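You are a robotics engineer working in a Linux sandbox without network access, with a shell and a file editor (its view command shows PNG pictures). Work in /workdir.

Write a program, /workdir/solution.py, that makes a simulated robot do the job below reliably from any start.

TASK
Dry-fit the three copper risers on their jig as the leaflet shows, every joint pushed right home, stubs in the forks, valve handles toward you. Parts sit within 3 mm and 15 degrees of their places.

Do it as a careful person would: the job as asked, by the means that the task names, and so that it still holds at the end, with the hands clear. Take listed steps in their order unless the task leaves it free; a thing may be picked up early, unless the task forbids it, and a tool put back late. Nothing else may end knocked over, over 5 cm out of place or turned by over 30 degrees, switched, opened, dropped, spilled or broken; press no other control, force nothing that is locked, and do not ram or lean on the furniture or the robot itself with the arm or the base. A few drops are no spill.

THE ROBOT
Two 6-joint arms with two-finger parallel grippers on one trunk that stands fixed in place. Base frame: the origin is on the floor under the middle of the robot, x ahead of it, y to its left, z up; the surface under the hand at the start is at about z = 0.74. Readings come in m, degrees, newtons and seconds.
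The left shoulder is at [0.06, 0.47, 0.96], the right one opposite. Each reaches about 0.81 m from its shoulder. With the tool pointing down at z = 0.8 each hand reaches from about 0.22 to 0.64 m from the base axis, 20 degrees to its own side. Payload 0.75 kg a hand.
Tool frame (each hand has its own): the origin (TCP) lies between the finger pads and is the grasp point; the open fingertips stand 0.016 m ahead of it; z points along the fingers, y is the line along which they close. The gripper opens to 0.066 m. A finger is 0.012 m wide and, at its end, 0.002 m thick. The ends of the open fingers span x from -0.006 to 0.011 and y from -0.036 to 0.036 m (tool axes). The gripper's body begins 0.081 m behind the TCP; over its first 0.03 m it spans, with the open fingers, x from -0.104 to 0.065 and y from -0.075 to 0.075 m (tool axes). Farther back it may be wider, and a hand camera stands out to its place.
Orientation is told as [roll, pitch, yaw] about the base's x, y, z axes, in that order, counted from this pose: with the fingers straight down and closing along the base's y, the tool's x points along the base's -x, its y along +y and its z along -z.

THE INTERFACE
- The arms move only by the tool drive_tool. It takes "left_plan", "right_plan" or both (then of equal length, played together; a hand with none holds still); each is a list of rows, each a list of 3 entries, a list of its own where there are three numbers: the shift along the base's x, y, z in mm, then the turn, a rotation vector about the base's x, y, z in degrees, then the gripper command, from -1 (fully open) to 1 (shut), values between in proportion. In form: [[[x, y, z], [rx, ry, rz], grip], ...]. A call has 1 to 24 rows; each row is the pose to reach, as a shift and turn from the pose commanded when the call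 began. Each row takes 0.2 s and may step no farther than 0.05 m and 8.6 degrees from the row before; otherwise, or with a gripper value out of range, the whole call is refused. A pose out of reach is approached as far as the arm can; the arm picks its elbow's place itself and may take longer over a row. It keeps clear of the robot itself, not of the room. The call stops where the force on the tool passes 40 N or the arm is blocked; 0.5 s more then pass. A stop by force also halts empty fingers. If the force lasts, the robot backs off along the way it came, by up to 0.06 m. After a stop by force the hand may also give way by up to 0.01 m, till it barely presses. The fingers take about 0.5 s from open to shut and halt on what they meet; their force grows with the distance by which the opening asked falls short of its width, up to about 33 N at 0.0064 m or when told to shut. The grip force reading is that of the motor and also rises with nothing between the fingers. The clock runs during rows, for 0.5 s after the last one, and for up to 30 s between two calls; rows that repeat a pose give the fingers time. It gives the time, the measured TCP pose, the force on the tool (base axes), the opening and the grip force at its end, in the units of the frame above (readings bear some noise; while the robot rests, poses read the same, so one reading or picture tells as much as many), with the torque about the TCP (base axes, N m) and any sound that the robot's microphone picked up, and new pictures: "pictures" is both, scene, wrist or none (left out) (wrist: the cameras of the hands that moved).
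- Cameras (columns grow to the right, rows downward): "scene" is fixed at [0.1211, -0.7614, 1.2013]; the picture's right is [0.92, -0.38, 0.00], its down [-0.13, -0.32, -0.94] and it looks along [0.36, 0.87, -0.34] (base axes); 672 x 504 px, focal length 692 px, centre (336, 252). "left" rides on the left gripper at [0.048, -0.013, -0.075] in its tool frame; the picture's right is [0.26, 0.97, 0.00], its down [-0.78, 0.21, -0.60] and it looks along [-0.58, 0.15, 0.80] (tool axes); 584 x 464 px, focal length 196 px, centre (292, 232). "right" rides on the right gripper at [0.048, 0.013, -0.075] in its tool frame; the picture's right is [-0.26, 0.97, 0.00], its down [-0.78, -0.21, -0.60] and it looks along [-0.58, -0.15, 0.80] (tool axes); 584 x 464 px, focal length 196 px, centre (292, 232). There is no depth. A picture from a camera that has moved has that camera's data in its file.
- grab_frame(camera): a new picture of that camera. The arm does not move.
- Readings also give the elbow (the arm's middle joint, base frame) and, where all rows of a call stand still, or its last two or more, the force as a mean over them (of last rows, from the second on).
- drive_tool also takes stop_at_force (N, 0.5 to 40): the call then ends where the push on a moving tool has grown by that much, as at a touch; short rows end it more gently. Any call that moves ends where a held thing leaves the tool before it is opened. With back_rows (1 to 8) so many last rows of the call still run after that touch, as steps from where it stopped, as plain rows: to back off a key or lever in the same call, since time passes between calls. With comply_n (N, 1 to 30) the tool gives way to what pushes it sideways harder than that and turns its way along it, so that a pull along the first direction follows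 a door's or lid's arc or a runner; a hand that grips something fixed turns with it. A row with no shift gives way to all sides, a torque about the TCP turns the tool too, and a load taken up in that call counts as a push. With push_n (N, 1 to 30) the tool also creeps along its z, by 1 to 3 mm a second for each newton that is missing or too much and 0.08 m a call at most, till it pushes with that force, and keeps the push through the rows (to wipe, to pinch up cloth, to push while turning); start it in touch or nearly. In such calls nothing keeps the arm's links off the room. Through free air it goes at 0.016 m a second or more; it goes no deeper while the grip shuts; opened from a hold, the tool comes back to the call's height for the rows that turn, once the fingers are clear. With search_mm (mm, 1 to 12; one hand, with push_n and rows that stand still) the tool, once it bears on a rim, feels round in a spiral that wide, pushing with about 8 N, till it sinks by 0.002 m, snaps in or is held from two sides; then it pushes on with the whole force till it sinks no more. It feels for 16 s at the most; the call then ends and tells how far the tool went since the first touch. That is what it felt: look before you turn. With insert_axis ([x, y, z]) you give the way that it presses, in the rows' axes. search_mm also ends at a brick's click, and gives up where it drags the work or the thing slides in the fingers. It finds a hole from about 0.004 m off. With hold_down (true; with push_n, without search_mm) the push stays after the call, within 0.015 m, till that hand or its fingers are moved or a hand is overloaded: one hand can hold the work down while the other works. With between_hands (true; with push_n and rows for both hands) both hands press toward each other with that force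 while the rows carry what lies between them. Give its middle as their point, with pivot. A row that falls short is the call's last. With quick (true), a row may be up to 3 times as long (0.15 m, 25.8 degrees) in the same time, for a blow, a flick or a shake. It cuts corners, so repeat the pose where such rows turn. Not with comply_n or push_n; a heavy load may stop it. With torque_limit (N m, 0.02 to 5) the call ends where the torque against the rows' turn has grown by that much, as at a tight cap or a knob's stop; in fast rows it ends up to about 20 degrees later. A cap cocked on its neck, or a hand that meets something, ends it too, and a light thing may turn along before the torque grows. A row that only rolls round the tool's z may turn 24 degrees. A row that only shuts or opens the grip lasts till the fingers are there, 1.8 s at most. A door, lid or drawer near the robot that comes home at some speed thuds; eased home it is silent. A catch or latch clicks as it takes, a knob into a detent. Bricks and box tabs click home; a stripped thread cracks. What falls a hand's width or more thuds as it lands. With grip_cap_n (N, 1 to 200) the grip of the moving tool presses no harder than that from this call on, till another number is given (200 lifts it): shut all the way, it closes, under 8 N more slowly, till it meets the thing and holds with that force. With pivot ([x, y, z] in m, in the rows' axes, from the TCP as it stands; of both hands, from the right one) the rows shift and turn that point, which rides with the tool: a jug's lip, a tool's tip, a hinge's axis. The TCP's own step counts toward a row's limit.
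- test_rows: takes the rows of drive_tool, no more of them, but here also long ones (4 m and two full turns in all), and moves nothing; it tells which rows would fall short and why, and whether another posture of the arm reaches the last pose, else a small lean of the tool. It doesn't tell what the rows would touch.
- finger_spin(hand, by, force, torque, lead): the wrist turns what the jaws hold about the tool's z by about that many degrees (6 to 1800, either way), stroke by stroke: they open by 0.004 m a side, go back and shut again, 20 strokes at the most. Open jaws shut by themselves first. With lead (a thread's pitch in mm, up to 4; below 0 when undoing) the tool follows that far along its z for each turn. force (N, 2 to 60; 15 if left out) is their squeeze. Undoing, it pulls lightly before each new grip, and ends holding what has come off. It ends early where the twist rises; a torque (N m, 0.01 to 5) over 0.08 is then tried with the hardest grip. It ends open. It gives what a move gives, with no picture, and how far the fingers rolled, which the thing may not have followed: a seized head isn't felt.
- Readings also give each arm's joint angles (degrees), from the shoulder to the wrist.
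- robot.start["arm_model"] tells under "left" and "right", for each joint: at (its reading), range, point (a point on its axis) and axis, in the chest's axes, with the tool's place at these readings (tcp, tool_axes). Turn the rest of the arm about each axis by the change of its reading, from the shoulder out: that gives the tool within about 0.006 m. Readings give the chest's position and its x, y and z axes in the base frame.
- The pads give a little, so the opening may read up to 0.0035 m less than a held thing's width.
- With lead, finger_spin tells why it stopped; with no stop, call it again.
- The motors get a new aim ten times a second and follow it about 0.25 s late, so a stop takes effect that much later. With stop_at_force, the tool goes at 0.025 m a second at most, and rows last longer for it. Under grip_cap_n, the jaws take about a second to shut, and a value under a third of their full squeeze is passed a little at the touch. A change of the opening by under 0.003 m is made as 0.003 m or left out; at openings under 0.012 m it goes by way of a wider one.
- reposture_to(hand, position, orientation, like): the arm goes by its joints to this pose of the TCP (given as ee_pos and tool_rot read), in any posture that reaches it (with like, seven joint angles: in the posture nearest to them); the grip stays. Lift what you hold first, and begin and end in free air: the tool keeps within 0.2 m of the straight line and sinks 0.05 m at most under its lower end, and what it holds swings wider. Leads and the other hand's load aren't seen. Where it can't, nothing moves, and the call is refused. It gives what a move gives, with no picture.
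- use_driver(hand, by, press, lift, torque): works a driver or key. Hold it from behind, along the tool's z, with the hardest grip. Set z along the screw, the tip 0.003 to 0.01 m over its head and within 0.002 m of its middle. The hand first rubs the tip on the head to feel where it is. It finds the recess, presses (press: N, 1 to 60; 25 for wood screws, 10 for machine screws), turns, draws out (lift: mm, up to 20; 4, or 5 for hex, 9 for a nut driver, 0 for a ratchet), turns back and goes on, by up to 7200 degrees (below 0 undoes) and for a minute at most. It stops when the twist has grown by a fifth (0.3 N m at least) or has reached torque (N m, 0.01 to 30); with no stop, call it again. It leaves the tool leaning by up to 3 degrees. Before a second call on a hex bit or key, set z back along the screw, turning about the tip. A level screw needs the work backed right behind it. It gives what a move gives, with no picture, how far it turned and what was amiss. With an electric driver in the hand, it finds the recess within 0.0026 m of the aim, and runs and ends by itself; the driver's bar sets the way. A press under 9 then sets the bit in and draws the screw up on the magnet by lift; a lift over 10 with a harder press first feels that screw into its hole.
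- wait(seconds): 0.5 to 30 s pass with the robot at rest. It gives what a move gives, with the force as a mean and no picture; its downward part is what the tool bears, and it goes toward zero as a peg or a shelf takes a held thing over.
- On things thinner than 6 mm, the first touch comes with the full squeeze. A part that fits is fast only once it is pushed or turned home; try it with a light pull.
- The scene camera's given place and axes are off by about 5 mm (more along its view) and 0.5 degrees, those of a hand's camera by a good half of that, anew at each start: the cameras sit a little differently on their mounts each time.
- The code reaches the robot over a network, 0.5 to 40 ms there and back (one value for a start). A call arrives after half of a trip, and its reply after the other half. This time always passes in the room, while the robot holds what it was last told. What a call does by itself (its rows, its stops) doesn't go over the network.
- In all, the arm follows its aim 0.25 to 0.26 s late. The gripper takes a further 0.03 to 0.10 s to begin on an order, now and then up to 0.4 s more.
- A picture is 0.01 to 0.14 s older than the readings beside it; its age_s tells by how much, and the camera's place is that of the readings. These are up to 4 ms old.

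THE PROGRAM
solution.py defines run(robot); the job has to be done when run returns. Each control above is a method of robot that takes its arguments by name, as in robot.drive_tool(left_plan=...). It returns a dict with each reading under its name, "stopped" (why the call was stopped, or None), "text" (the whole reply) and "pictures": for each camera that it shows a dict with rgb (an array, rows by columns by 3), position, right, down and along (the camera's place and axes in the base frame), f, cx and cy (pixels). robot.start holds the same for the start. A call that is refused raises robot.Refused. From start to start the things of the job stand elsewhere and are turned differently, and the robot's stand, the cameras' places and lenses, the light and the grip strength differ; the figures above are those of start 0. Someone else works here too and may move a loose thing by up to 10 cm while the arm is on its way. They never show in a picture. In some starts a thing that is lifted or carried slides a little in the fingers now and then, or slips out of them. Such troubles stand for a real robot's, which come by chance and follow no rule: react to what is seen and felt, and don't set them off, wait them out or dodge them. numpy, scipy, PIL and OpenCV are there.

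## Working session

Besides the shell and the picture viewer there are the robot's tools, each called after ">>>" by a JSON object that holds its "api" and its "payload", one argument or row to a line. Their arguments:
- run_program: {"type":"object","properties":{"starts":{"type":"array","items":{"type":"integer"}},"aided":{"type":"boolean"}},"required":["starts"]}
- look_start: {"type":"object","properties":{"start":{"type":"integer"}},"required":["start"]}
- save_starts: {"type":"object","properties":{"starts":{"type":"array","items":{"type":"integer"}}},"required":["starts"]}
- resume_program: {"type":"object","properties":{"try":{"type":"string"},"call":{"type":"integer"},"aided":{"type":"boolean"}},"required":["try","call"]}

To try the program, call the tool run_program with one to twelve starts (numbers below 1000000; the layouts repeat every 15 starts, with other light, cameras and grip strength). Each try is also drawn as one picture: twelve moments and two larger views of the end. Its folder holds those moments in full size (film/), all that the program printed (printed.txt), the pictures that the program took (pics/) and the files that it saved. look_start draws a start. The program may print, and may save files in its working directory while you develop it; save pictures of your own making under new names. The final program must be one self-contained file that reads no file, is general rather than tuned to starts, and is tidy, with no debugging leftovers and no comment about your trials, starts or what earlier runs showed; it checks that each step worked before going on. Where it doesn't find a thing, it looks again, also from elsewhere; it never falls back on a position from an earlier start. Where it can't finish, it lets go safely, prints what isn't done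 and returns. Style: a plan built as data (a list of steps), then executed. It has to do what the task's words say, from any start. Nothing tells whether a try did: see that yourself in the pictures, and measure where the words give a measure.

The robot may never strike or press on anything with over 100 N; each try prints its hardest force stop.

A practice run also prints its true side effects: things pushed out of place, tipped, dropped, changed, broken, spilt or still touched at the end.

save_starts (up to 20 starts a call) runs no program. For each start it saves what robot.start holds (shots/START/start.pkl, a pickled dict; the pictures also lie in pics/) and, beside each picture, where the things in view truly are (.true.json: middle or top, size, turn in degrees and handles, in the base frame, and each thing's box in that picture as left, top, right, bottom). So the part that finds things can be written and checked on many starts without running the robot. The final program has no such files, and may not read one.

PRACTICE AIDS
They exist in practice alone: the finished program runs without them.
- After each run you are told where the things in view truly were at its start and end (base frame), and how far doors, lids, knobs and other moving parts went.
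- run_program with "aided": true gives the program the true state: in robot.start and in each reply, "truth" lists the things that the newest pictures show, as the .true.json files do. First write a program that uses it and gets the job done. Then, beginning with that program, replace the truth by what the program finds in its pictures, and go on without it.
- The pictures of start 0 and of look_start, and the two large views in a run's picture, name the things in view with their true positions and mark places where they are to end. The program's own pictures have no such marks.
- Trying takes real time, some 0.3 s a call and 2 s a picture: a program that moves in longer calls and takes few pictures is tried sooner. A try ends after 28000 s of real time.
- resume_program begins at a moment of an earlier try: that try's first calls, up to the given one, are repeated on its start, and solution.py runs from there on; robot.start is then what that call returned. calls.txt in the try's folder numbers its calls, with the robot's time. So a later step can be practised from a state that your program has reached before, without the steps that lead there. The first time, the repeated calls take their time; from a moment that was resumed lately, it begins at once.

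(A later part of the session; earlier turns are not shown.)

```bash
cd /workdir && sed -n 185,330p src/b_shapes.py
```

```text
            T = back @ frames[i, owner[k]]
            points = bunches[k] @ np.swapaxes(T[:, :3, :3], 1, 2) + T[:, None, :3, 3]
            np.minimum.at(room, i, shape.distance(points.reshape(-1, 3)).reshape(-1, 20).min(1) - pads[k])
    return room


def overlap(part, things, by):
    points = apply(part.T, np.vstack([part.shape.skin] + [solid.corners.mean(0) for solid in part.shape.solids]))
    return any(thing.shape.distance(apply(inv(thing.T), points)).min() < -by for thing in things
               if norm(thing.middle - part.middle) < norm(thing.shape.half) + norm(part.shape.half))


def hidden(points, eye, things, grow=0):
    return np.any([t.shape.hides(t.T, points, eye, grow) for t in things] + [np.zeros(points.shape[:-1], bool)], axis=0)


# ---------------------------------------------------------------- the gripper (tool frame, mm)

FINGERS = [Shape(Hull([(x * k, sign * y, z) for k in (1, -1) for x, ys, z in (
    (5.3, (0.8, 3), 16), (28, (6.6, 27), -50), (20, (8, 27), -76)) for y in ys])) for sign in (1, -1)]
PALM = Shape(box((-25, 25), (-75, 75), (-100, -76)), box((25, 65), (-28, 28), (-105, -68)),
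             box((-110, -25), (-22, 22), (-140, -85)), box((-35, 35), (-40, 40), (-235, -100)), step=11, pad=4)
FOREARM = Shape(Rod((0, 0, 0), (-300, 0, 0), 70), step=22, pad=10)
OPEN = 0.066
EYE, GAZE = np.array([48, 0, -75]) * MM, np.array([-0.59, 0, 0.81])


def hand(T, opening):
    """The gripper's shapes with their frames."""
    return [(PALM, T)] + [(finger, T @ shift(np.multiply.outer(opening, side * Y / 2)))
                          for finger, side in zip(FINGERS, (1, -1))]


def fingers(opening):
    return [Thing("finger", shape, T) for shape, T in hand(np.eye(4), opening)[1:]]


def lowest(T, opening):
    """The height of the gripper's lowest corner."""
    palm, finger = np.vstack([s.corners for s in PALM.solids]), np.vstack([f.solids[0].corners for f in FINGERS])
    return T[:, 2, 3] + np.minimum((palm @ T[:, 2, :3].T).min(0) - 2 * PALM.pad,
                                   (finger @ T[:, 2, :3].T).min(0) - np.abs(T[:, 2, 1]) * opening / 2)


# ---------------------------------------------------------------- the kit (mm)

SOCKET, PIPE, BORE, SLEEVE = 12.7, 15.9, 14.0, 17.3
RISERS = {"hot": 80, "cold": 0, "return": -80}
COLLAR, BOARD, LEG = 22, 18, 28.5


class Kind(Shape):
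    """A kind of part. Its origin is the middle of the end that goes on first, and it goes on along its -z.

    `holds` are the places to take it by (middle, axis, width, degrees between grasps round the axis),
    `flip` turns it into its own likeness, and `rests` are the ways it stands or lies on the bench.
    """

    def __init__(self, solids, holds, rests, flip=None, round=True):
        super().__init__(*solids)
        self.holds, self.round = holds, round
        self.likenesses = np.array([np.eye(4)] + ([] if flip is None else [flip]))
        self.rests = [frame(R, -(R @ self.middle) * (1, 1, 0) - Z * (self.skin @ R[2]).min()) for R in rests]

    def spins_freely(self, T):
        """Whether turning the part about the vertical changes nothing."""
        return self.round and abs(T[2, 2]) > 0.9

    @cached_property
    def grasps(self):
        """The ways to hold the part with no other touch: tool frame, width held, and the middle of the hold."""
        rows = []
        for middle, axis, diameter, step in self.holds:
            spin, lean, past = grid(np.arange(0, 360, 360 if self.round else step), np.arange(-170, 181, 10), (2, 8, 12))
            R = swing(Z, axis) @ turn(2, spin * DEG) @ leaning(0, lean * DEG, 0)
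            rows += [(T, diameter * MM, middle * MM) for T in frame(R, (middle - R[:, :, 2] * past[:, None]) * MM)]
        grasps = np.rec.array(rows, dtype=[("tool", float, (4, 4)), ("width", float), ("middle", float, 3)])
        for back, wider, need in ((0, 0, -0.3), (0, 10, 2), (15, 10, 2), (30, 10, 2)):
            movers = hand(grasps.tool @ shift(-back * MM * Z), grasps.width + wider * MM)
            grasps = grasps[clearance(movers, [Thing("", self, np.eye(4))], 3 * MM) > need * MM]
        return grasps

    @cached_property
    def carrying(self):
        """What each grasp costs for carrying: a shallow hold, a hold far from the middle."""
        grasps = self.grasps
        return (norm(grasps.middle - grasps.tool[:, :3, 3]) / (14 * MM)) ** 2 + norm(grasps.middle - self.middle) / (60 * MM)

    @cached_property
    def joining(self):
        """What each grasp costs at a joint: also a long lever, and a poor view of the joint from the hand's camera."""
        grasps = self.grasps
        eyes = placed(grasps.tool, EYE)
        toward = unit(eyes * (1, 1, 0) + 1e-6)
        probes = np.stack([(10 * np.cos(a) * toward + 10 * np.sin(a) * np.cross(Z, toward) + z * Z) * MM
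                           for a in (-1.3, 0, 1.3) for z in (3, -5)], 1)
        local = placed(inv(grasps.tool)[:, None], probes)
        unseen = (hidden(local, EYE, fingers(np.median(grasps.width)), 2 * MM) | (angle_between(local - EYE, GAZE) > 47 * DEG)
                  | self.hides(np.eye(4), probes, eyes[:, None], -1.5 * MM))
        return (self.carrying + norm(grasps.middle) / (18 * MM) + 4 * grasps.tool[:, 2, 1] ** 2
                + 4 * unseen.mean(1) + 3 * unit(eyes)[:, 2] ** 4)


STANDING, LYING, FLAT = np.eye(3), turn(1, np.pi / 2), turn(0, np.pi / 2)


def on_axis(heights, diameter):
    return [(z * Z, Z, diameter, 15) for z in heights]


def end_for_end(length):
    return frame(turn(0, np.pi), length * MM * Z)


def tube(length, rests):
    return Kind([upright(0, length, PIPE, "sabAB", BORE)], on_axis(np.arange(length - 6, 10, -7), PIPE),
                rests, end_for_end(length))


def tee():
    return Kind([upright(0, SOCKET, SLEEVE, "saA", 16), upright(SOCKET, 50 - SOCKET, 16.2, "s"),
                 upright(50 - SOCKET, 50, SLEEVE, "sbB", 16), Rod((0, 0, 25), (SOCKET - 25, 0, 25), 16.2, "s"),
                 Rod((SOCKET - 25, 0, 25), (-25, 0, 25), SLEEVE, "sbB", 16)],
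                on_axis((6, 44), SLEEVE) + [(np.array([-19, 0, 25]), X, SLEEVE, 15)], [FLAT, STANDING], end_for_end(50), False)


def elbow():
    t, r = np.linspace(0, np.pi / 2, 5), LEG - SOCKET
    bend = np.c_[r * np.cos(t) - r, 0 * t, SOCKET + r * np.sin(t)]
    return Kind([upright(0, SOCKET, SLEEVE, "saA", 16), Rod((-r, 0, LEG), (-LEG, 0, LEG), SLEEVE, "sbB", 16)]
                + [Rod(a, b, 16.2, "s") for a, b in zip(bend, bend[1:])],
                on_axis([7], SLEEVE) + [(np.array([7 - LEG, 0, LEG]), X, SLEEVE, 15)], [FLAT],
                frame(np.array([Z, -Y, X]), LEG * MM * (Z - X)), False)


def valve():
    wing = [(x, y * side, 24.5 + z * end) for side in (-1, 1) for end in (-1, 1) for x, y, z in (
        (-18, 2.8, 0), (-21.8, 2.6, 19.4), (-23.6, 2.2, 21), (-32, 2.2, 21), (-34.4, 2.2, 19.8), (-35.3, 2.2, 17), (-33.6, 2.9, 17))]
    return Kind([upright(0, 14, 21.8, "sa"), upright(14, 27.8, 26, "sa"), lathe([(27.8, 29), (36.2, 29)], 6),
                 upright(36.2, 49, 21.8, "sbB", 19.3), cushion((-34, -15.5), (-7, 7), (17.5, 31.5), 1.5), Hull(wing, sharp=np.pi)],
                on_axis((7, 43), 21.8) + on_axis([20], 25.5) + [(np.array([-29, 0, 38]), Z, 5.8, 180)],
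                [STANDING, FLAT, FLAT.T], None, False)


def arrester():
    return Kind([upright(0, 23, 15.7, "sa"), lathe([(22, 15), (26, 26.2), (71.2, 26.2), (76, 22.4), (78.5, 12.2), (79.3, 5)], 20)],
```

```bash
cd /workdir && cat src/d_vision.py src/e_survey.py
```

```text
# ---------------------------------------------------------------- pictures

CELL, GRAIN = 2.5 * MM, 0.45 * MM
TONES = np.float32([[0.2, 1.6, 0.5], [0.2, -1.6, 0.5], [0.2, 0, -1]])


def project(T, focus, points):
    """Where a camera at T sees points, in pixels from the picture's centre."""
    local = placed(inv(T), points)
    return focus * local[..., :2] / np.maximum(local[..., 2:], 1e-4)


def sample(image, pixels):
    flat = pixels.reshape(-1, 2).astype(np.float32)
    padded = np.pad(flat, ((0, -len(flat) % 1024), (0, 0))).reshape(-1, 1024, 2)
    values = cv2.remap(image, padded, None, cv2.INTER_LINEAR, borderMode=cv2.BORDER_REPLICATE)
    return values.reshape(-1, *image.shape[2:])[:len(flat)].reshape(pixels.shape[:-1] + image.shape[2:])


class View:
    """A hand camera's picture, where it was taken from, and the parts of the robot that stood in it."""

    def __init__(self, picture, arm, other):
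        self.rgb, self.focus, self.centre = picture["rgb"], picture["f"], np.array([picture["cx"], picture["cy"]]) - 0.5
        self.arm, self.counted, self.T = arm, arm.counted, arm.camera()
        self.screens = arm.things()[1:3] + other.things()

    @cached_property
    def colours(self):
        return cv2.GaussianBlur(self.rgb.astype(np.float32), (0, 0), 0.6) + 20

    @property
    def tones(self):
        return np.log(self.colours) @ TONES

    @property
    def eye(self):
        return self.T[:3, 3]

    def pixels(self, points):
        return project(self.T, self.focus, points) + self.centre

    def frames(self, points):
        return (np.abs(project(self.T, self.focus, points)) < self.centre - 4).all(-1)

    def covered(self, things):
        """The pixels that show these things."""
        mask = np.zeros(self.rgb.shape[:2], np.uint8)
        for thing in things:
            for solid in thing.shape.solids:
                corners = apply(thing.T, solid.corners)
                if (apply(inv(self.T), corners)[:, 2] > 5 * MM).all():
                    cv2.fillConvexPoly(mask, cv2.convexHull(self.pixels(corners).clip(-3e4, 3e4).astype(np.int32)), 1)
        return mask

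    @cached_property
    def unscreened(self):
        return 1 - cv2.dilate(self.covered(self.screens), np.ones((7, 7)))

    def like_most(self, mask, near, far):
        """How much each pixel is like the usual colour within a mask."""
        if mask.sum() < 200:
            return np.zeros(mask.shape, np.float32)
        tones = self.tones
        apart = norm((tones - np.median(tones[mask][::7], axis=0)) * np.float32([0.2, 1, 1]))
        return np.clip((far - apart) / (far - near), 0, 1) * self.unscreened

    def from_above(self, image, T, size):
        """An image of this view, thrown on a chart of `size` cells in the xy plane of T."""
        K = np.array([[self.focus, 0, self.centre[0]], [0, self.focus, self.centre[1]], [0, 0, 1]])
        H = K @ (inv(self.T) @ T)[:3, [1, 0, 3]] * (CELL, CELL, 1)
        ahead = H[2, 0] * np.arange(size[1]) + H[2, 1] * np.arange(size[0])[:, None] + H[2, 2] > 0.02
        return ahead * cv2.warpPerspective(np.float32(image), H, size[::-1], flags=cv2.INTER_LINEAR | cv2.WARP_INVERSE_MAP)

    def edges(self, thing, things, reach, step):
        """Search across a thing's visible outline, in steps of a pixel or, close up, of GRAIN.

        Gives the outline's points, their steps per metre, and the offsets and strengths of the edges near them.
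        """
        points, directions = thing.shape.outline(thing.T, self.eye, step)
        seen = self.frames(points)
        for screens, grow in (([thing], -0.25 * MM), (self.screens, 1.5 * MM), ([t for t in things if t is not thing], 0)):
            if seen.any():
                seen[seen] = ~hidden(points[seen], self.eye, screens, grow)
        if seen.sum() < 3:
            return None
        points, at = points[seen], self.pixels(points[seen])
        along = unit(self.pixels(points + 1e-4 * directions[seen]) - at)
        across = along[:, ::-1] * (1, -1)
        gain = np.stack([((self.pixels(points + 1e-4 * e) - at) * across).sum(1) / 1e-4 for e in np.eye(3)], 1)
        coarse = np.maximum(norm(gain) * GRAIN, 1)[:, None]
        steps, across, gain = np.arange(-reach - 1, reach + 1.25, 0.5), across * coarse, gain / coarse
        line = at[:, None] + steps[:, None] * across[:, None]
        colours = sum(sample(self.colours, line + k * along[:, None]) for k in (-1, 0, 1)) / 3
        slope = norm((colours[:, 2:] - colours[:, :-2]) / uniform_filter1d(colours, 17, 1, mode="nearest")[:, 1:-1] @ TONES)
        before, here, after = slope[:, :-2], slope[:, 1:-1], slope[:, 2:]
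        peak = (here >= before) & (here > after)
        offsets = steps[2:-2] + peak * 0.25 * (before - after) / np.minimum(before - 2 * here + after, -1e-6)
        return points, gain, offsets, peak * here ** 2 / (here ** 2 + 0.06 ** 2)


def spread(axes, mm, degrees, lever=(0, 0, 0)):
    """Root of a frame's covariance: shifts along and turns about the axes, through a point at `lever` from it."""
    root = block_diag(axes * np.multiply(mm, MM), axes * np.multiply(degrees, DEG))
    root[:3, 3:] = np.cross(lever, root[3:, 3:].T).T
    return root


def fit(views, things, loose, landmarks=(), shaky=(1, 0.25), reach=15):
    """Move the loose things (each with its spread), and the views a little, till outlines lie on edges.

    Tells for each loose thing the share of its outline that was found.
    """
    movers = list(loose) + views
    roots = list(loose.values()) + [spread(np.eye(3), *shaky)] * len(views)
    starts, state = [m.T for m in movers], np.zeros(6 * len(movers))
    slots = {m: slice(6 * i, 6 * i + 6) for i, m in enumerate(movers)}
    for span in (reach, 4):
        rows = []
        for view, thing in itertools.product(views, [*loose, *landmarks]):
            found = view.edges(thing, things, span, (1.5 if thing in loose else 4) * MM)
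            if found:
                points, gain, offsets, weights = found
                J = np.zeros((len(points), len(state)))
                for m, sign in ((view, -1), (thing, 1)):
                    if m in slots:
                        J[:, slots[m]] = sign * np.c_[gain, np.cross(points - m.T[:3, 3], gain)] @ roots[movers.index(m)]
                rows.append((J, offsets, weights, np.full(len(J), movers.index(thing) if thing in loose else -1), [view] * len(J)))
        if not rows:
            return dict.fromkeys(loose, 0)
        J, offsets, weights, owner, seer = map(np.concatenate, zip(*rows))

        def relax(step, use, part, blurs):
            j, o, w, step = J[use], offsets[use], weights[use], step.copy()
            for blur in blurs:
                misses = o - (j @ step)[:, None]
                pull = w * np.exp(-0.5 * (misses / blur) ** 2)
                total = pull.sum(1)
                scaled = j[:, part].T * (0.5 / (total + 0.2))
                H = (scaled * total) @ j[:, part] + np.eye(len(scaled))
                step[part] += np.linalg.solve(H, scaled @ (pull * misses).sum(1) - (state + step)[part])
            return np.log1p(5 * total.clip(max=1)).sum() - ((state + step)[part] ** 2).sum(), step, total

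        step = relax(0 * state, owner < 0, slice(None), (2, 2, 1.5, 1.5, 1, 1) if span == reach else (1,))[1]
        for i, thing in enumerate(loose if span == reach else ()):
            use, shifts = owner == i, np.arange(-span, span + 0.1, 0.25)
            use &= use.cumsum() % (use.sum() // 1000 + 1) == 0
            merit = np.log1p(5 * (weights[use, :, None] * np.exp(-0.3 * (offsets[use, :, None] - shifts) ** 2)).max(1))
            for trusted in (None, *views) if len(views) == 2 else (None,):
                j = J[use & (seer == trusted)][:, slots[thing]]
                guesses, scatter = np.tile(step, (1200, 1)), np.linalg.cholesky(np.linalg.inv(np.eye(6) + 0.1 * j.T @ j))
                guesses[1:, slots[thing]] += 1.4 * RNG.normal(size=(1199, 6)) @ scatter.T
                at = np.clip(np.rint((guesses @ J[use].T + span) * 4), 0, len(shifts) - 1).astype(int)
                score = merit[np.arange(use.sum()), at].sum(1) - (guesses ** 2).sum(1)
                step = max((relax(guess, use, slots[thing], (1.5, 1.5, 1, 1, 0.8, 0.8, 0.8))
                            for guess in [step, *guesses[np.argsort(-score)[:8]]]), key=lambda result: result[0])[1]
        _, step, total = relax(step, owner > -2, slice(None), (1, 1, 0.8, 0.8, 0.7, 0.7))
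        state = state + step
        for m, start, root in zip(movers, starts, roots):
            m.T = twisted(start, root @ state[slots[m]])
    return {thing: total[owner == i].clip(max=1).sum() / ((owner == i).sum() + 5) for i, thing in enumerate(loose)}


# ---------------------------------------------------------------- calibrating the arms

def match_features(views):
    """Features seen twice: the numbers of the two views, and the rays in their cameras' axes."""
    sift, found = cv2.SIFT_create(2500, contrastThreshold=0.02, enable_precise_upscale=True), []
    for view in views:
        grey = cv2.cvtColor(view.rgb, cv2.COLOR_RGB2GRAY)
        dark = cv2.morphologyEx((grey < 0.45 * np.median(grey)).astype(np.uint8), cv2.MORPH_OPEN, np.ones((9, 9)))
        keys, marks = sift.detectAndCompute(grey, 1 - cv2.dilate(dark, np.ones((11, 11))))
        rays = np.c_[(np.array([key.pt for key in keys]) - view.centre) / view.focus, np.ones(len(keys))]
        found.append((unit(rays), np.sqrt(marks / marks.sum(1, keepdims=True))))
    pairs, rays = [], []
    for (a, (rays_a, marks_a)), (b, (rays_b, marks_b)) in itertools.combinations(enumerate(found), 2):
        alike, rows = marks_a @ marks_b.T, np.arange(len(marks_a))
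        best = alike.argmax(1)
        first, mutual = alike[rows, best], alike.argmax(0)[best] == rows
        alike[rows, best] = 0
        sure = mutual & (1 - first < 0.5 * (1 - alike.max(1)))
        pairs.append(np.tile((a, b), (sure.sum(), 1)))
        rays.append(np.stack([rays_a[sure], rays_b[best[sure]]], 1))
    return np.vstack(pairs), np.vstack(rays)


def calibrate(arms, views):
    """Find the joints' offsets and the cameras' mounts that make matching rays meet. Gives the points where they do."""
    pairs, rays = match_features(views)
    scale = np.tile([2 * DEG] * 6 + [3 * MM] * 3 + [0.3 * DEG] * 3, 2)

    def cast(state):
        for arm, values in zip(arms, (state * scale).reshape(2, 12)):
            arm.offset, arm.mount = values[:6], values[6:]
        for view in views:
            view.T = view.arm.camera(view.counted + view.arm.offset)
        T = np.array([view.T for view in views])[pairs]
        return T[..., :3, 3], np.einsum("nkij,nkj->nki", T[..., :3, :3], rays)

    def misses(state):
        eyes, ways = cast(state)
        normals = np.cross(unit(eyes[:, 1] - eyes[:, 0])[:, None], ways)
        return (normals[:, 0] * ways[:, 1]).sum(1) / norm(norm(normals))

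    state, crowd = np.zeros(24), np.bincount(pairs @ (len(views), 1))[pairs @ (len(views), 1)]
    for blur in np.geomspace(3 * DEG, 0.1 * DEG, 14):
        miss = misses(state)
        J = np.stack([(misses(state + 1e-3 * e) - miss) / 1e-3 for e in np.eye(24)], 1)
        weighted = J.T / ((blur ** 2 + miss ** 2) ** 2 / blur ** 2 * (1 + crowd / 30))
        state -= np.linalg.solve(weighted @ J + np.eye(24), weighted @ miss + state)
    sound = np.abs(misses(state)) < 0.15 * DEG
    if sound.sum() < 500:
        raise Trouble("too few features match between the pictures")
    eyes, ways = (a[sound] for a in cast(state))
    normal = np.cross(ways[:, 0], ways[:, 1])
    far = (np.cross(eyes[:, 1] - eyes[:, 0], ways[:, 1]) * normal).sum(1) / (normal * normal).sum(1)
    return (eyes[:, 0] + far[:, None] * ways[:, 0])[(norm(normal) > 0.2) & (far > 0.05)]


# ---------------------------------------------------------------- finding the furniture

def find_jig(views):
    """The jig's frame: first by its red, blue and green labels, then by its outline."""
    chart, size = shift((0.3, -0.4, BENCH_HEIGHT + BOARD * MM)), (200, 320)
    x, y, yaw = grid(np.arange(size[0]), np.arange(size[1]), np.arange(-20, 21, 4) * DEG)
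    seen, score = sum(view.from_above(view.unscreened, chart, size) for view in views), 1
    for riser, tone, sign, least in (("hot", 1, 1, 0.8), ("cold", 2, -1, 0.25), ("return", 1, -1, 0.5)):
        share = sum(view.from_above((sign * view.tones[..., tone] > least) * view.unscreened, chart, size) for view in views)
        share = cv2.blur(share / (seen + 2), (19, 5)) - cv2.blur(share / (seen + 2), (31, 17))
        label = np.c_[y, x] + (turn(2, yaw) @ (-68, RISERS[riser], 0))[:, 1::-1] * MM / CELL
        score = score * sample(share, label).clip(0)
    best = score.argmax()
    jig = Thing("jig", JIG, chart @ frame(turn(2, yaw[best]), (x[best] * CELL, y[best] * CELL, 0)))
    for doubt in (4, 2):
        share = fit(views, [jig], {jig: spread(np.eye(3), doubt, doubt / 8 * np.array([1, 1, 3]))}, shaky=(0.3, 0.08))[jig]
    if share < 0.4:
        raise Trouble("the jig is not to be seen")
    return jig.T


def wedge(foot, ys):
    """The room taken by a leaflet that leans back from a line on the bench."""
    return Hull([(foot + x, y, z) for x, z in ((0, -BOARD), (300, -BOARD), (300, 270), (166, 270)) for y in ys], False)


NEIGHBOURS += [Shape(wedge(102, (314, 800))), Shape(wedge(73, (-800, -280)))]
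LEAFLET = Shape(wedge(-2, (-228, 228)))


def find_leaflet(points, jig):
    """The frame of the leaflet's foot, from the printed features behind the jig."""
    points = apply(inv(jig), points)
    points = points[(points[:, 0] > 0.04) & (np.abs(points[:, 1]) < 0.28) & (np.abs(points[:, 2] - 0.12) < 0.12)]
    points = points[::len(points) // 800 + 1]
    yaw, foot = grid(np.arange(-25, 25, 0.5) * DEG, np.arange(0.02, 0.3, 2 * MM))
    ahead = np.c_[np.cos(yaw), np.sin(yaw)] @ points[:, :2].T - (points[:, 2] + BOARD * MM) * np.tan(30 * DEG)
    near = np.abs(ahead - foot[:, None]) < 4 * MM
    best = near.sum(1).argmax()
    middle = np.percentile(points[near[best]] @ turn(2, yaw[best])[:, 1], (2, 98)).mean()
    return jig @ frame(turn(2, yaw[best])) @ shift((foot[best], middle, 0))


# ---------------------------------------------------------------- finding the parts

SIZE, LAYER, LAYERS = (204, 284), 6 * MM, 17


def opaque(things):
    """The things whose shapes are true enough to tell what they hide."""
    return [thing for thing in things if thing.shape in (JIG, RACK, FLANGE, *KINDS.values())]


def on_bench(part, mm):
    """The spread of a part that rests on the bench."""
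    return spread(np.eye(3), (mm, mm, 0.8), (0.5, 0.5, 0.1 if part.shape.spins_freely(part.T) else 6), part.middle - part.T[:3, 3])


class Chart:
    """How solid the space over the bench is: what shows as mat or wood from most sides is empty."""

    def __init__(self, views, jig):
        self.views, self.holes, self.T = views, jig @ RACK_HOLES, jig @ shift(np.array([-308, -320, -BOARD]) * MM)
        woods = [Thing("", Shape(shape.solids[0]), jig) for shape in (CRADLE, JIG, RACK)]
        tops = [wood.shape.solids[0].corners[:, 2].max() + BOARD * MM for wood in woods]
        empty, seen = np.zeros((2, LAYERS, *SIZE), np.float32)
        for view in views:
            masks, redness = [view.covered([wood]) for wood in woods], view.tones[..., 1] * view.unscreened
            mat = view.like_most(redness < -0.15, 0.12, 0.27)
            wood = view.like_most((redness > 0.15) & np.any(masks, 0), 0.06, 0.15)
            grounds = list(itertools.accumulate([mat] + [wood * mask for mask in masks], np.maximum))
            for k, z in enumerate((np.arange(LAYERS) + 0.6) * LAYER):
                empty[k] += view.from_above(grounds[np.searchsorted(tops, z)], self.T @ shift(z * Z), SIZE)
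                seen[k] += view.from_above(view.unscreened, self.T @ shift(z * Z), SIZE)
        self.solid = np.pad((np.exp(-5 * empty / (seen + 1)) - 0.4) * (seen > 1.5), ((0, 5), (0, 0), (0, 0)))

    def cells(self, thing, margin):
        """The cells within a margin of a thing."""
        corners = apply(inv(self.T) @ thing.T, np.vstack([s.corners for s in thing.shape.solids])) / (CELL, CELL, LAYER)
        x, y, k = grid(*[np.arange(max(int(low) - 2, 0), min(int(high) + 3, size))
                         for low, high, size in zip(corners.min(0), corners.max(0), (*SIZE, LAYERS))])
        inside = thing.shape.distance(apply(inv(thing.T) @ self.T, np.c_[x, y, k + 0.6] * (CELL, CELL, LAYER))) < margin
        return k[inside], x[inside], y[inside]

    def lacks(self, part):
        values = self.solid[self.cells(part, -1.5 * MM)]
        return len(values) > 0 and values.mean() < -0.25

    def explain(self, things):
        """Leave out what is known, and list the spots where something else stands on a floor."""
        taken = np.zeros(self.solid.shape, bool)
        for thing in things:
            taken[self.cells(thing, 1.5 * MM)] = True
        self.unknown, floor = self.solid * ~taken, np.minimum(taken.argmin(0), 6)
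        spots = np.take_along_axis(self.unknown, floor[None] + 1, 0)[0] > 0
        self.spots = np.c_[np.argwhere(spots), floor[spots]]

    def guesses(self, kind, rest, highest, count, tried):
        """The poses in which a resting part stands out best from its surroundings, with that contrast."""
        cells = np.stack(grid(np.arange(-24, 25), np.arange(-24, 25), np.arange(15)), 1)
        points = (cells + 0.6 * Z) * (CELL, CELL, LAYER)
        outside = kind.distance(apply(inv(rest), points))
        anchor = shift(-points[(outside < 0) & (cells[:, 2] == 1)].mean(0) * (1, 1, 0))
        core, shell = (RNG.permutation(points[mask])[:150] for mask in (outside < -MM, np.abs(outside - 5 * MM) < 2 * MM))
        weights = np.float32(np.r_[np.full(len(core), 1 / len(core)), np.full(len(shell), -1 / len(shell))])
        turns = frame(turn(2, np.arange(0, 1 if kind.spins_freely(rest) else 360, 8) * DEG)) @ anchor
        spots, strides = self.spots[self.spots[:, 2] <= highest], np.array([SIZE[1], 1, SIZE[0] * SIZE[1]])
        steps = [np.rint(apply(T, np.vstack([core, shell])) / (CELL, CELL, LAYER) - 0.6 * Z).astype(int) for T in turns]
        scores = np.array([self.unknown.take((spots @ strides)[:, None] + step @ strides, mode="wrap") @ weights for step in steps])
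        poses, scores = self.T @ shift(spots * (CELL, CELL, LAYER)) @ turns[scores.argmax(0)] @ rest, scores.max(0)
        middles = placed(poses, kind.middle)
        for middle in tried:
            scores[norm(middles - middle) < 6 * MM] = 0
        while count and scores.max(initial=0) > 0.05:
            best, count = scores.argmax(), count - 1
            tried.append(middles[best])
            yield poses[best], scores[best]
            scores[norm(middles - middles[best]) < (15 if kind.round else 8) * MM] = 0

    def outlined(self, part, things):
        """Fit a resting part in the views that show it best. Gives the share of its outline that was found."""
        points = apply(part.T, part.shape.skin[::len(part.shape.skin) // 12])
        views = sorted(self.views, key=lambda view: -np.mean(
            view.frames(points) & ~hidden(points, view.eye, view.screens[:2] + things)) ** 2 / norm(view.eye - part.middle))
        return fit(views[:6], things, {part: on_bench(part, 2.5)}, shaky=(0.4, 0.1), reach=8)[part]

    def handle_colour(self, valve):
        points = apply(valve.T, valve.shape.solids[-1].surface(4 * MM))
        tones = np.log(np.vstack([sample(view.colours, view.pixels(points))[view.frames(points)] for view in self.views])) @ TONES
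        return "red" if (tones[:, 1] > 0.9).sum() > (tones[:, 2] < -0.35).sum() else "blue"


def find_parts(chart, wanted, known, anyhow):
    """Look for parts by name: in their usual rests on the bench or in their holders, or else in any rest, on the jig too."""
    guesses, found, tried, screens = [], {}, {}, opaque(known)
    for effort in (3, 4, 6, 9):
        sure = [part for part, share in found.items() if share > 0.54]
        chart.explain(known + sure)
        for name in sorted(set(wanted)):
            kind, count = KINDS[name], wanted.count(name) - sum(part.name == name for part in sure)
            poses = [(hole, 0.7) for hole in chart.holes if name == "medium tube" and effort < 5]
            for i, rest in enumerate(kind.rests if anyhow else kind.rests[:name != "medium tube"]):
                if count:
                    poses += chart.guesses(kind, rest, 4 if anyhow else 1, count + effort, tried.setdefault((name, i), []))
            for pose, contrast in poses:
                part = Thing(name, kind, pose)
                share = chart.outlined(part, screens + [other for other in found if not overlap(part, [other], 3 * MM)])
                solid = [thing for thing in known if thing.shape is not RACK or name != "medium tube"]
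                if share > 0.42 + 0.08 * anyhow and not overlap(part, solid, 4 * MM):
                    if "valve" not in name or chart.handle_colour(part) in name:
                        guesses.append((share + 0.3 * contrast, part, share))
        found = {}
        for _, part, share in sorted(guesses, key=lambda guess: -guess[0]):
            if sum(other.name == part.name for other in found) < wanted.count(part.name) and not overlap(part, found, 3 * MM):
                found[part] = share
    return list(found)
```

```bash
cd /workdir && cat src/f_plan.py
```

```text
# ---------------------------------------------------------------- planning

BERTH = 14 * MM
GAPE = 11 * MM
BACK_OFF = 40 * MM
CLEARING, DETOUR = 9, 4


def route(arm, goal, things):
    """Postures that lead to the goal clear of the things: the shortest sound path through a random road map."""
    ends = np.array([arm.q, goal])
    tips, opening = arm.pose(ends)[:, :3, 3], max(arm.width, 0)
    leeway = clearance(arm.movers(ends, opening), things, BERTH) - 1.5 * MM

    def sound(q):
        need = (leeway + 0.15 * norm(arm.pose(q)[:, None, :3, 3] - tips)).min(1).clip(max=BERTH - 2 * MM)
        return clearance(arm.movers(q, opening), things, BERTH) >= need

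    def between(a, b):
        travel = norm(np.diff(arm.pose(np.linspace(a, b, 6))[:, :3, 3], axis=0)).sum() + 0.12 * np.abs(b - a)[3:].max()
        return np.linspace(a, b, int(travel / (9 * MM)) + 2)

    if sound(between(*ends)).all():
        return between(*ends)[1:]
    share = np.clip(RNG.uniform(-0.4, 1.4, (240, 1)), 0, 1)
    share = np.clip(share + RNG.normal(size=(240, 6)) * share * (1 - share), 0, 1)
    T = arm.pose(ends[0] + share * (ends[1] - ends[0]))
    up, back, inward = RNG.uniform(0, 1, (3, 240, 1)) ** 2 * np.array([0.22, 0.12, 0.16])[:, None, None]
    nodes = arm.solve(shift(up * Z - back * T[:, :3, 2] + inward * unit(arm.shoulder - T[:, :3, 3]) * (1, 1, 0)) @ T)
    nodes = np.vstack([nodes[np.isfinite(strain(nodes))], PARK])
    nodes = np.vstack([ends, nodes[sound(nodes)]])
    lengths = norm((nodes[:, None] - nodes) * (0.5, 0.5, 0.35, 0.15, 0.2, 0.1)) + 0.02
    lengths[0, 1] = lengths[1, 0] = 0
    checked = set()
    for _ in range(150):
        previous, path = dijkstra(lengths, indices=1, return_predecessors=True)[1], [0]
        if previous[0] < 0:
            break
        while path[-1] != 1:
            path.append(previous[path[-1]])
        for edge in set(zip(path, path[1:])) - checked:
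            if sound(between(*nodes[list(edge)])).all():
                checked.add(edge)
            else:
                lengths[edge] = lengths[edge[::-1]] = 0
                lengths[list(edge)] *= 1.02
        if checked.issuperset(zip(path, path[1:])):
            return np.vstack([between(nodes[a], nodes[b])[1:] for a, b in zip(path, path[1:])])
    return None


class Station:
    """Where a part is taken or left: the poses it may have there, and the shifts by which it comes and goes.

    A pose may cost something, and may have a skew: the jaws then shut askew and swing the part round the hold.
    `fixed` things must not be touched; `movable` ones can be cleared away first, at a price.
    `care` prices a stretched arm, which moves less exactly.
    """

    def __init__(self, kind, poses, way, bench, fixed, movable, costs=0.0, skews=0.0, care=0):
        self.kind, self.poses, self.way, self.bench, self.fixed, self.movable = kind, poses, way, bench, fixed, movable
        self.care = care
        self.costs, self.skews, self.tables = costs + np.zeros(len(poses)), skews + np.zeros(len(poses)), {}

    def tools(self, grasps, poses):
        """Tool frames and the jaws' openings, for pairs of grasp and pose numbers."""
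        grasps, skews, poses = self.kind.grasps[grasps], self.skews[poses], self.poses[poses]
        T = poses @ grasps.tool
        if skews.any():
            holds = placed(poses, grasps.middle)
            T = frame(turn(2, skews), holds) @ shift(-holds) @ T
        return T, (grasps.width + 11 * MM * np.abs(np.sin(skews))) / np.cos(skews) + GAPE

    def stops(self, grasps, poses):
        """The same on the whole way in and out."""
        T, openings = self.tools(grasps, poses)
        return (np.vstack([T @ shift(-back * BACK_OFF * Z) for back in (0, 0.4, 1)] + [shift(offset) @ T for offset in self.way]),
                np.concatenate([openings] * 3 + [self.kind.grasps.width[grasps]] * len(self.way)))

    @cached_property
    def pairs(self):
        """The pairs of grasp and pose that keep the hand off the bench, their tool frames and their costs."""
        upward = self.kind.grasps.tool[:, :3, 2] @ self.poses[:, 2, :3].T
        grasps, poses = np.nonzero(upward < 0.35)
        T, openings = self.tools(grasps, poses)
        height = lowest(inv(self.bench) @ T, openings)
        keep = height > 0
        return grasps[keep], poses[keep], T[keep], (self.costs[poses] + 2 * np.clip(1 - height / (4 * MM), 0, 1) ** 2)[keep]

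    def table(self, arm):
        """Cost of each grasp at each pose, by reach alone at first, and which have been checked for room."""
        if arm not in self.tables:
            grasps, poses, T, costs = self.pairs
            near = norm(T[:, :3, 3] - HAND * T[:, :3, 2] - arm.shoulder) < UPPER + FORE
            cost = np.full((len(self.kind.grasps), len(self.poses)), np.inf)
            q = arm.solve(T[near])
            cost[grasps[near], poses[near]] = costs[near] + strain(q) + self.care * (25 * DEG / (q[:, 2] - CRANK)) ** 2
            self.tables[arm] = cost, np.zeros(cost.shape, bool)
        return self.tables[arm]

    def check(self, arm, grasps):
        """Add the cost of the way and of tight room to the best poses of some grasps."""
        cost, checked = self.table(arm)
        grasps, poses = np.repeat(grasps, min(3, len(self.poses))), np.argsort(cost[grasps], 1, "stable")[:, :3].ravel()
        fresh = ~checked[grasps, poses] & np.isfinite(cost[grasps, poses])
        grasps, poses = grasps[fresh], poses[fresh]
        if fresh.any():
            T, openings = self.stops(grasps, poses)
            q = arm.solve(T)
            strains, movers = strain(q).reshape(-1, len(grasps)), arm.movers(np.nan_to_num(q), openings, False)
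            cost[grasps, poses] += strains.max(0) - strains[0] + 6 * np.clip(np.nan_to_num(
                np.ptp(q.reshape(-1, len(grasps), 6), axis=0).max(1)) - 35 * DEG, 0, None)
            for things, least, price in ((self.fixed, -2 * MM, np.inf), (self.movable, MM, CLEARING)):
                room = clearance(movers, things, 7 * MM).reshape(-1, len(grasps)).min(0)
                cost[grasps, poses] += np.where(room > least, 5 * (1 - room / (7 * MM)) ** 3, price)
            checked[grasps, poses] = True


class Visit:
    """A hand's call at a station: the part's pose, the tool's frame, the jaws' opening, its sweep and what lies in it."""

    def __init__(self, station, arm, grasp, pose):
        pair = np.array([grasp]), np.array([pose])
        (self.tool,), (self.opening,) = station.tools(*pair)
        T, openings = station.stops(*pair)
        movers = arm.movers(arm.solve(T), openings, False)
        self.pose, self.way = station.poses[pose], station.way
        self.sweep = np.vstack([placed(frames[:, None], shape.bunches.mean(1)).reshape(-1, 3) for shape, frames in movers])
        self.blockers = [thing for thing in station.movable if clearance(movers, [thing], 2 * MM).min() <= 1 * MM]


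Move = namedtuple("Move", "cost arm grasp visits")


def bound(arms, stations, merit):
    return min((merit + sum(station.table(arm)[0].min(1) for station in stations)).min() for arm in arms)


def choose_grasp(arms, stations, merit, limit=np.inf):
    """The cheapest arm and grasp that serve all the stations, if cheaper than the limit."""
    best = None
    for arm in sorted(arms, key=lambda arm: bound([arm], stations, merit)):
        tables = [station.table(arm) for station in stations]
        while True:
            total = merit + sum(cost.min(1) for cost, _ in tables)
            order = np.argsort(total)[:min(16, (total < limit).sum())]
            if not len(order):
                break
            grasp = order[0]
            poses = [cost[grasp].argmin() for cost, _ in tables]
            unchecked = [station for station, (_, checked), pose in zip(stations, tables, poses) if not checked[grasp, pose]]
            if not unchecked:
                visits = [Visit(station, arm, grasp, pose) for station, pose in zip(stations, poses)]
                limit, best = total[grasp], Move(total[grasp], arm, grasp, visits)
                break
            unchecked[0].check(arm, order)
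    return best


def viewpoints(arm, probes, things, screens, taste, distances, count=50000):
    """Postures from which the camera sees the probes well, the best first. `taste` prices the directions toward the eye."""
    spot, lens = probes.mean(0), twisted(arm.lens, arm.mount)
    way, far = unit(RNG.normal(size=(count, 3))), np.exp(RNG.uniform(*np.log(distances), count))
    eyes = spot + way * far[:, None]
    R = leaning(*RNG.uniform((-180, 0, -180), (180, 105, 180), (count, 3)).T * DEG)
    sight = lens[:3, :3] @ unit(np.c_[RNG.uniform(-0.8, 0.8, count), RNG.uniform(-0.8, 0.2, count), np.ones(count)]).T
    R = swing((R @ sight.T[..., None])[..., 0], -way) @ R
    T = frame(R, eyes - R @ lens[:3, 3])
    q = arm.solve(T)
    cost = strain(q) + taste(way) + (far / distances[0]) ** 2 + 0.15 * norm(np.nan_to_num(q) - arm.q)
    order, found = np.argsort(cost)[:np.isfinite(cost).sum()], []
    for batch in np.array_split(order[:2400], 16):
        if not len(batch) or len(found) > 3 and cost[batch[0]] > min(found)[0]:
            break
        room = clearance(arm.movers(q[batch], arm.width), things, 25 * MM)
        batch, room = batch[room > 10 * MM], room[room > 10 * MM]
        local = placed(inv(T[batch])[:, None], probes)
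        unseen = (hidden(probes + 0 * local, eyes[batch, None], screens) | hidden(local, lens[:3, 3], fingers(arm.width), 3 * MM)
                  | (np.abs(project(lens, 1, local)) > (1.3, 1.05)).any(-1))
        found += zip(cost[batch] + 8 * unseen.mean(1) + (1 - room / (25 * MM)) ** 2, batch)
    return [q[i] for _, i in sorted(found)[:4]]
```

```bash
cd /workdir && cat src/g_job.py
```

```text
# ---------------------------------------------------------------- the plan

class Step(namedtuple("Step", "part riser base")):
    """A part goes on a riser, into or onto its base."""

    @property
    def key(self):
        return self.riser, self.part

    @property
    def below(self):
        return self.riser, self.base

    def __str__(self):
        return f"{self.part} of the {self.riser} riser"


PLAN = [
    Step("medium tube", "cold", "flange"), Step("medium tube", "hot", "flange"), Step("medium tube", "return", "flange"),
    Step("tee", "cold", "medium tube"), Step("tee", "hot", "medium tube"), Step("elbow", "return", "medium tube"),
    Step("long tube", "cold", "tee"), Step("long tube", "hot", "tee"), Step("long tube", "return", "elbow"),
    Step("cap", "cold", "long tube"), Step("cap", "hot", "long tube"), Step("cap", "return", "long tube"),
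    Step("short tube", "cold", "tee"), Step("short tube", "hot", "tee"),
    Step("blue valve", "cold", "short tube"), Step("red valve", "hot", "short tube"),
    Step("arrester", "cold", "blue valve"), Step("arrester", "hot", "red valve"),
]

AGENDA = ([("survey",), ("make_room",)] + [("mount", step) for step in PLAN]
          + [("review", step) for step in PLAN if step.part in ("cap", "blue valve", "red valve", "arrester")])

# First views of the left hand (x, y, z in cm; azimuth, tilt, roll in degrees); the right hand mirrors them.
SURVEY = [(34, 18, 93, -30, 5, 0), (45, 27, 93, 20, 30, -60), (42, 14, 93, 5, 55, 0), (36, -2, 93, -20, 40, -40),
          (52, 8, 94, -15, 58, -150), (54, 22, 94, 10, 50, -160), (43, 2, 93, -55, 35, 120), (33, 8, 93, -50, 15, 90),
          (50, 8, 93, -85, 60, 0), (44, 0, 96, -75, 80, -20)]
# Stretches of the bench to look over, from the jig (mm), and the room that things not yet seen may take.
ZONES = [(-230, 290), (-210, 150), (-70, 140), (-40, 270), (70, 220), (60, 50), (40, -170), (-200, -170), (-190, 0)]
UNSEEN = Shape(box((200, 900), (-900, 900), (700, 860), False),
               Hull([(x, y, z) for x, z in ((560, 740), (900, 740), (900, 1100), (770, 1100)) for y in (-900, 900)], False))
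CLUTTER = Shape(box((-312, 200), (-400, 400), (-BOARD, 66), False))


def review_below(step):
    """The task of looking at the part that takes a step's part, unless that is a flange."""
    return [("review", other) for other in PLAN if other.key == step.below]


def is_level(T):
    return abs(T[2, 2]) < 0.5


def ring(radius, z=0):
    return turn(2, np.arange(6) * np.pi / 3)[:, :, 0] * radius + z * Z


# ---------------------------------------------------------------- knowing the bench

class Surveyor(Body):
    """Keeps the map: the fixtures, the loose parts, and the mounted ones with their places, by riser and name."""

    def __init__(self, robot):
        super().__init__(robot)
        self.fixtures, self.loose, self.mounted, self.places = [Thing("bench", UNSEEN, np.eye(4))], [], {}, {}
        self.confirmed = []

    def things(self, *but):
        return [thing for thing in [*self.fixtures, *self.mounted.values(), *self.loose] if thing not in but]

    def go(self, arm, *goals):
        """Move to the first of these postures to which there is a clear way."""
        for q in goals * 3:
            path = route(arm, q, self.things(arm.held) + self.other(arm).things())
            if path is not None:
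                return self.move({arm: path})
        raise NoWay(f"the {arm.name} arm finds no clear way")

    def park(self, *arms):
        """Bring arms to their rest. If one is hemmed in by the other, that goes first."""
        for arm in arms:
            if np.abs(arm.q - PARK).max() > 5 * DEG:
                try:
                    self.go(arm, PARK)
                except NoWay:
                    self.go(self.other(arm), PARK)
                    self.go(arm, PARK)

    def look(self, arm):
        return View(self.robot.grab_frame(camera=arm.name)["pictures"][arm.name], arm, self.other(arm))

    def photograph(self):
        """The first pictures, each time from a slightly different height."""
        self.move({arm: PARK for arm in self.arms})
        views, lift = [], RNG.uniform(0, 1.5)
        for arm in self.arms:
            for x, y, z, azimuth, tilt, roll in SURVEY:
                R = leaning(-arm.sign * azimuth * DEG, tilt * DEG, -arm.sign * roll * DEG)
                self.go(arm, arm.solve(frame(R, np.array([x, -arm.sign * y, z + lift]) / 100)))
                views.append(self.look(arm))
            self.park(arm)
        return views

    def furnish(self, jig, points):
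        self.jig, self.bench = Thing("jig", JIG, jig), jig @ shift(-BOARD * MM * Z)
        self.fixtures = [Thing("bench", BENCH, jig), self.jig, Thing("plinth", PLINTH, np.eye(4)),
                         Thing("leaflet", LEAFLET, find_leaflet(points, jig))]
        self.fixtures += [Thing("furniture", shape, jig) for shape in (RACK, CRADLE, *NEIGHBOURS)]
        for riser, place in FLANGES.items():
            self.places[riser, "flange"] = jig @ place
            self.mounted[riser, "flange"] = Thing("flange", FLANGE, self.places[riser, "flange"])
        for part, riser, base in PLAN:
            self.places[riser, part] = self.places[riser, base] @ outlet(base, part)
        self.landmarks = [self.jig, *self.mounted.values()]

    def missing(self):
        have = Counter(thing.name for thing in self.things())
        return list((Counter(step.part for step in PLAN) - have).elements())

    def scout(self, spots, slant):
        """Look down on spots of the bench, each from a direction taken by chance."""
        views, clutter = [], Thing("clutter", CLUTTER, self.jig.T)
        self.fixtures.append(clutter)
        for spot in spots:
            arm, wish = self.left if spot[1] > 0 else self.right, unit(Z + slant * ring(1)[RNG.integers(6)])
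            try:
                self.park(self.other(arm))
                self.go(arm, *viewpoints(arm, spot + ring(70 * MM), self.things(), self.things(clutter),
                                         lambda way: 8 * (1 - way @ wish), (0.16, 0.25)))
                views.append(self.look(arm))
            except Trouble:
                continue
        self.fixtures.remove(clutter)
        return views

    def search(self, views=(), near=None):
        """Find the missing parts: near a spot, if there is one to suspect, then all over the bench."""
        views, zones = list(views), apply(self.bench, np.c_[ZONES, np.full(len(ZONES), 10)] * MM)
        rounds = [(zones, 0.2, near is not None), (zones, 0.7, near is not None), (zones, 0.7, True)]
        if near is not None:
            rounds[1] = rounds[0]
            rounds[0] = (np.r_[near[:2], BENCH_HEIGHT + 10 * MM] + ring(50 * MM)[[0, 2, 3, 5]], 0.5, True)
        for spots, slant, anyhow in rounds:
            views += self.scout(spots, slant)
            chart = Chart(views, self.jig.T)
            self.loose = [part for part in self.loose if not chart.lacks(part)]
            self.loose += find_parts(chart, self.missing(), self.things(), anyhow)
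            if not self.missing():
                break
        self.park(*self.arms)

    def survey(self):
        views = self.photograph()
        points = calibrate(self.arms, views)
        self.furnish(find_jig(views), points)
        self.search(views)


# ---------------------------------------------------------------- choosing what to do

class Planner(Surveyor):
    """Finds grasps, and places on the bench to change them."""

    def station(self, part, poses, way, built, **options):
        fixed = self.fixtures[1:] + [thing for thing in built or self.mounted.values() if thing is not part]
        return Station(part.shape, poses, way, self.bench, fixed, [thing for thing in self.loose if thing is not part], **options)

    def resting(self, part, T, built=None, skews=(0,)):
        """The station of a part that rests at T."""
        kind, spins = part.shape, np.zeros(1)
        poses = shift(max(-apply(inv(self.bench) @ T, kind.skin)[:, 2].min(), 0) * Z) @ T @ kind.likenesses
        if kind.spins_freely(T):
            spins, skews = np.arange(0, 360, 10) * DEG, (0,)
        elif kind.round:
            spins = np.add.outer((0, 180), np.arange(-20, 21, 10) if len(skews) > 1 else (-10, 0, 10)).ravel() * DEG
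            poses = poses @ frame(turn(2, np.arctan2(poses[:, 2, 1], poses[:, 2, 0])))
        poses = (poses[:, None] @ frame(turn(2, spins))).reshape(-1, 4, 4)
        poses, skews = np.tile(poses, (len(skews), 1, 1)), np.repeat(skews, len(poses)) * DEG
        return self.station(part, poses, [15 * MM * Z, 45 * MM * Z], built, skews=skews, costs=7 * np.abs(skews))

    def source(self, part, built=None):
        """The station of a loose part. A tube that lies far off may be taken askew where it has room to swing."""
        skews, others = [0], self.things(part)
        far = min(norm(part.middle - arm.shoulder) for arm in self.arms) > 0.64
        for skew in (-45, -30, -15, 15, 30, 45) if far and "tube" in part.name else ():
            swung = Thing("", part.shape, frame(turn(2, 0.6 * skew * DEG), part.middle + 2 * MM * Z) @ shift(-part.middle) @ part.T)
            skews += [skew] * (not overlap(swung, others, 2 * MM))
        return self.resting(part, part.T, built, skews)

    def target(self, part, step, built=None):
        """The station at a step's joint. A stub comes down into its fork, and the jaws close level on what lies level."""
        place = self.places[step.key]
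        poses = place @ frame(turn(2, np.arange(0, 360, 6) * DEG if part.shape.round else np.zeros(1)))
        axis, up = place[:3, 2] * MM, self.bench[:3, 2] * MM
        if not is_level(place):
            return self.station(part, poses, [-axis, 14 * axis, 28 * axis], built, care=4)
        way = [-6 * axis, 17 * axis, 18 * axis + 24 * up if step.part == "long tube" else 28 * axis]
        return self.station(part, poses, way, built, costs=(20 if step.part == "long tube" else 3) * poses[:, 2, 1] ** 2, care=4)

    def built_before(self, step):
        """The flanges and the parts that are to be in place before a step."""
        return self.landmarks[1:] + [Thing(name, KINDS[name], self.places[riser, name]) for name, riser, _ in PLAN[:PLAN.index(step)]]

    def free_spots(self, part, shunned):
        """Roomy spots in front of the jig, off the sweep of the shunned visits: to the left, in the middle and to the right."""
        x, y = grid(np.arange(-270, -140, 10), np.arange(-220, 290, 10))
        spots = apply(self.bench, np.c_[x, y, 0 * x] * MM)
        room = np.min([thing.shape.distance(apply(inv(thing.T), spots + 5 * MM * Z)) for thing in self.things(part)[1:]]
                      + [norm((spots[:, None] + 40 * MM * Z - visit.sweep) * (1, 1, 0.6)).min(1) - 25 * MM for visit in shunned]
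                      + [(x + 330) * MM], 0)
        merit = np.minimum(room, norm(part.shape.half) + 45 * MM) - 0.1 * np.abs(spots[:, 0] - 0.38)
        sides = np.digitize(spots[:, 1], (-0.06, 0.08)) + 9 * (room < norm(part.shape.half) + 8 * MM)
        return [spots[sides == side][merit[sides == side].argmax()] for side in range(3) if side in sides]

    def stages(self, part, built=None, shunned=()):
        """The stations where a part may be set down."""
        rests = part.shape.rests[:2 if abs(part.T[2, 2]) < 0.9 or part.name == "tee" else 1]
        return [self.resting(part, frame(self.bench[:3, :3] @ turn(2, yaw * DEG), spot) @ rest, built)
                for spot in self.free_spots(part, shunned) for rest in rests
                for yaw in range(0, 1 if part.shape.spins_freely(rest) else 180 if "tube" in part.name else 360, 20)]

    def staging(self, part, step, limit=np.inf, shunned=()):
        """The best move that sets a part down where it can be taken for its step, or failing that, anywhere."""
        kind, built = part.shape, self.built_before(step)
        source, stages, target = self.source(part), self.stages(part, built, shunned), self.target(part, step, built)
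        onward, best = [(target, kind.joining)] + ([] if limit < np.inf else [(None, 0)]), None
        if not choose_grasp(self.arms, [source], kind.carrying, limit):
            return None
        for goal, merit in onward:
            bounds = [bound(self.arms, [source, stage], kind.carrying) + (goal and bound(self.arms, [stage, goal], merit) or 0)
                      for stage in stages]
            for i in np.argsort(bounds)[:12]:
                if bounds[i] < limit:
                    second = choose_grasp(self.arms, [stages[i], goal], merit, limit) if goal else Move(20, None, None, None)
                    first = second and choose_grasp(self.arms, [source, stages[i]], kind.carrying, limit - second.cost)
                    if first:
                        best = first._replace(cost=first.cost + second.cost)
                        limit = best.cost
            if best:
                return best
        return None

    def next_move(self, step):
        """The part to take for a step, the move, and whether that move goes to the joint."""
        parts = [part for part in self.loose if part.name == step.part]
        if not parts:
            raise Missing(f"no {step.part} is to be found")
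        target, best, limit = self.target(parts[0], step), None, np.inf
        for part in parts:
            target = self.target(part, step) if self.crowds_jig(part) or self.crowds_jig(parts[0]) else target
            move = choose_grasp(self.arms, [self.source(part), target], part.shape.joining, limit)
            if move:
                best, limit = (part, move, True), move.cost
        ideal = choose_grasp(self.arms, [target], parts[0].shape.joining)
        if not ideal:
            raise Trouble(f"no hand can reach the {step.riser} riser with a {step.part}")
        for part in parts:
            move = limit - DETOUR > ideal.cost + 1.5 and self.staging(part, step, limit - DETOUR)
            if move:
                best, limit = (part, move, False), move.cost + DETOUR
        if not best:
            raise Trouble(f"no hand can take a {step.part}")
        return best

    def crowds_jig(self, part):
        x, y, _ = apply(inv(self.jig.T), part.middle)
        return x > -0.14 and abs(y) < 0.3

    def last_use(self, part):
        return [step for step in PLAN if step.part == part.name][-1]

    def shut_in(self, part):
        """Whether the risers will make a part much harder to take by the time it is needed."""
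        now, later = (choose_grasp(self.arms, [self.source(part, built)], part.shape.carrying)
                      for built in (None, self.built_before(self.last_use(part))))
        return bool(now) and (not later or later.cost > now.cost + 2)
```

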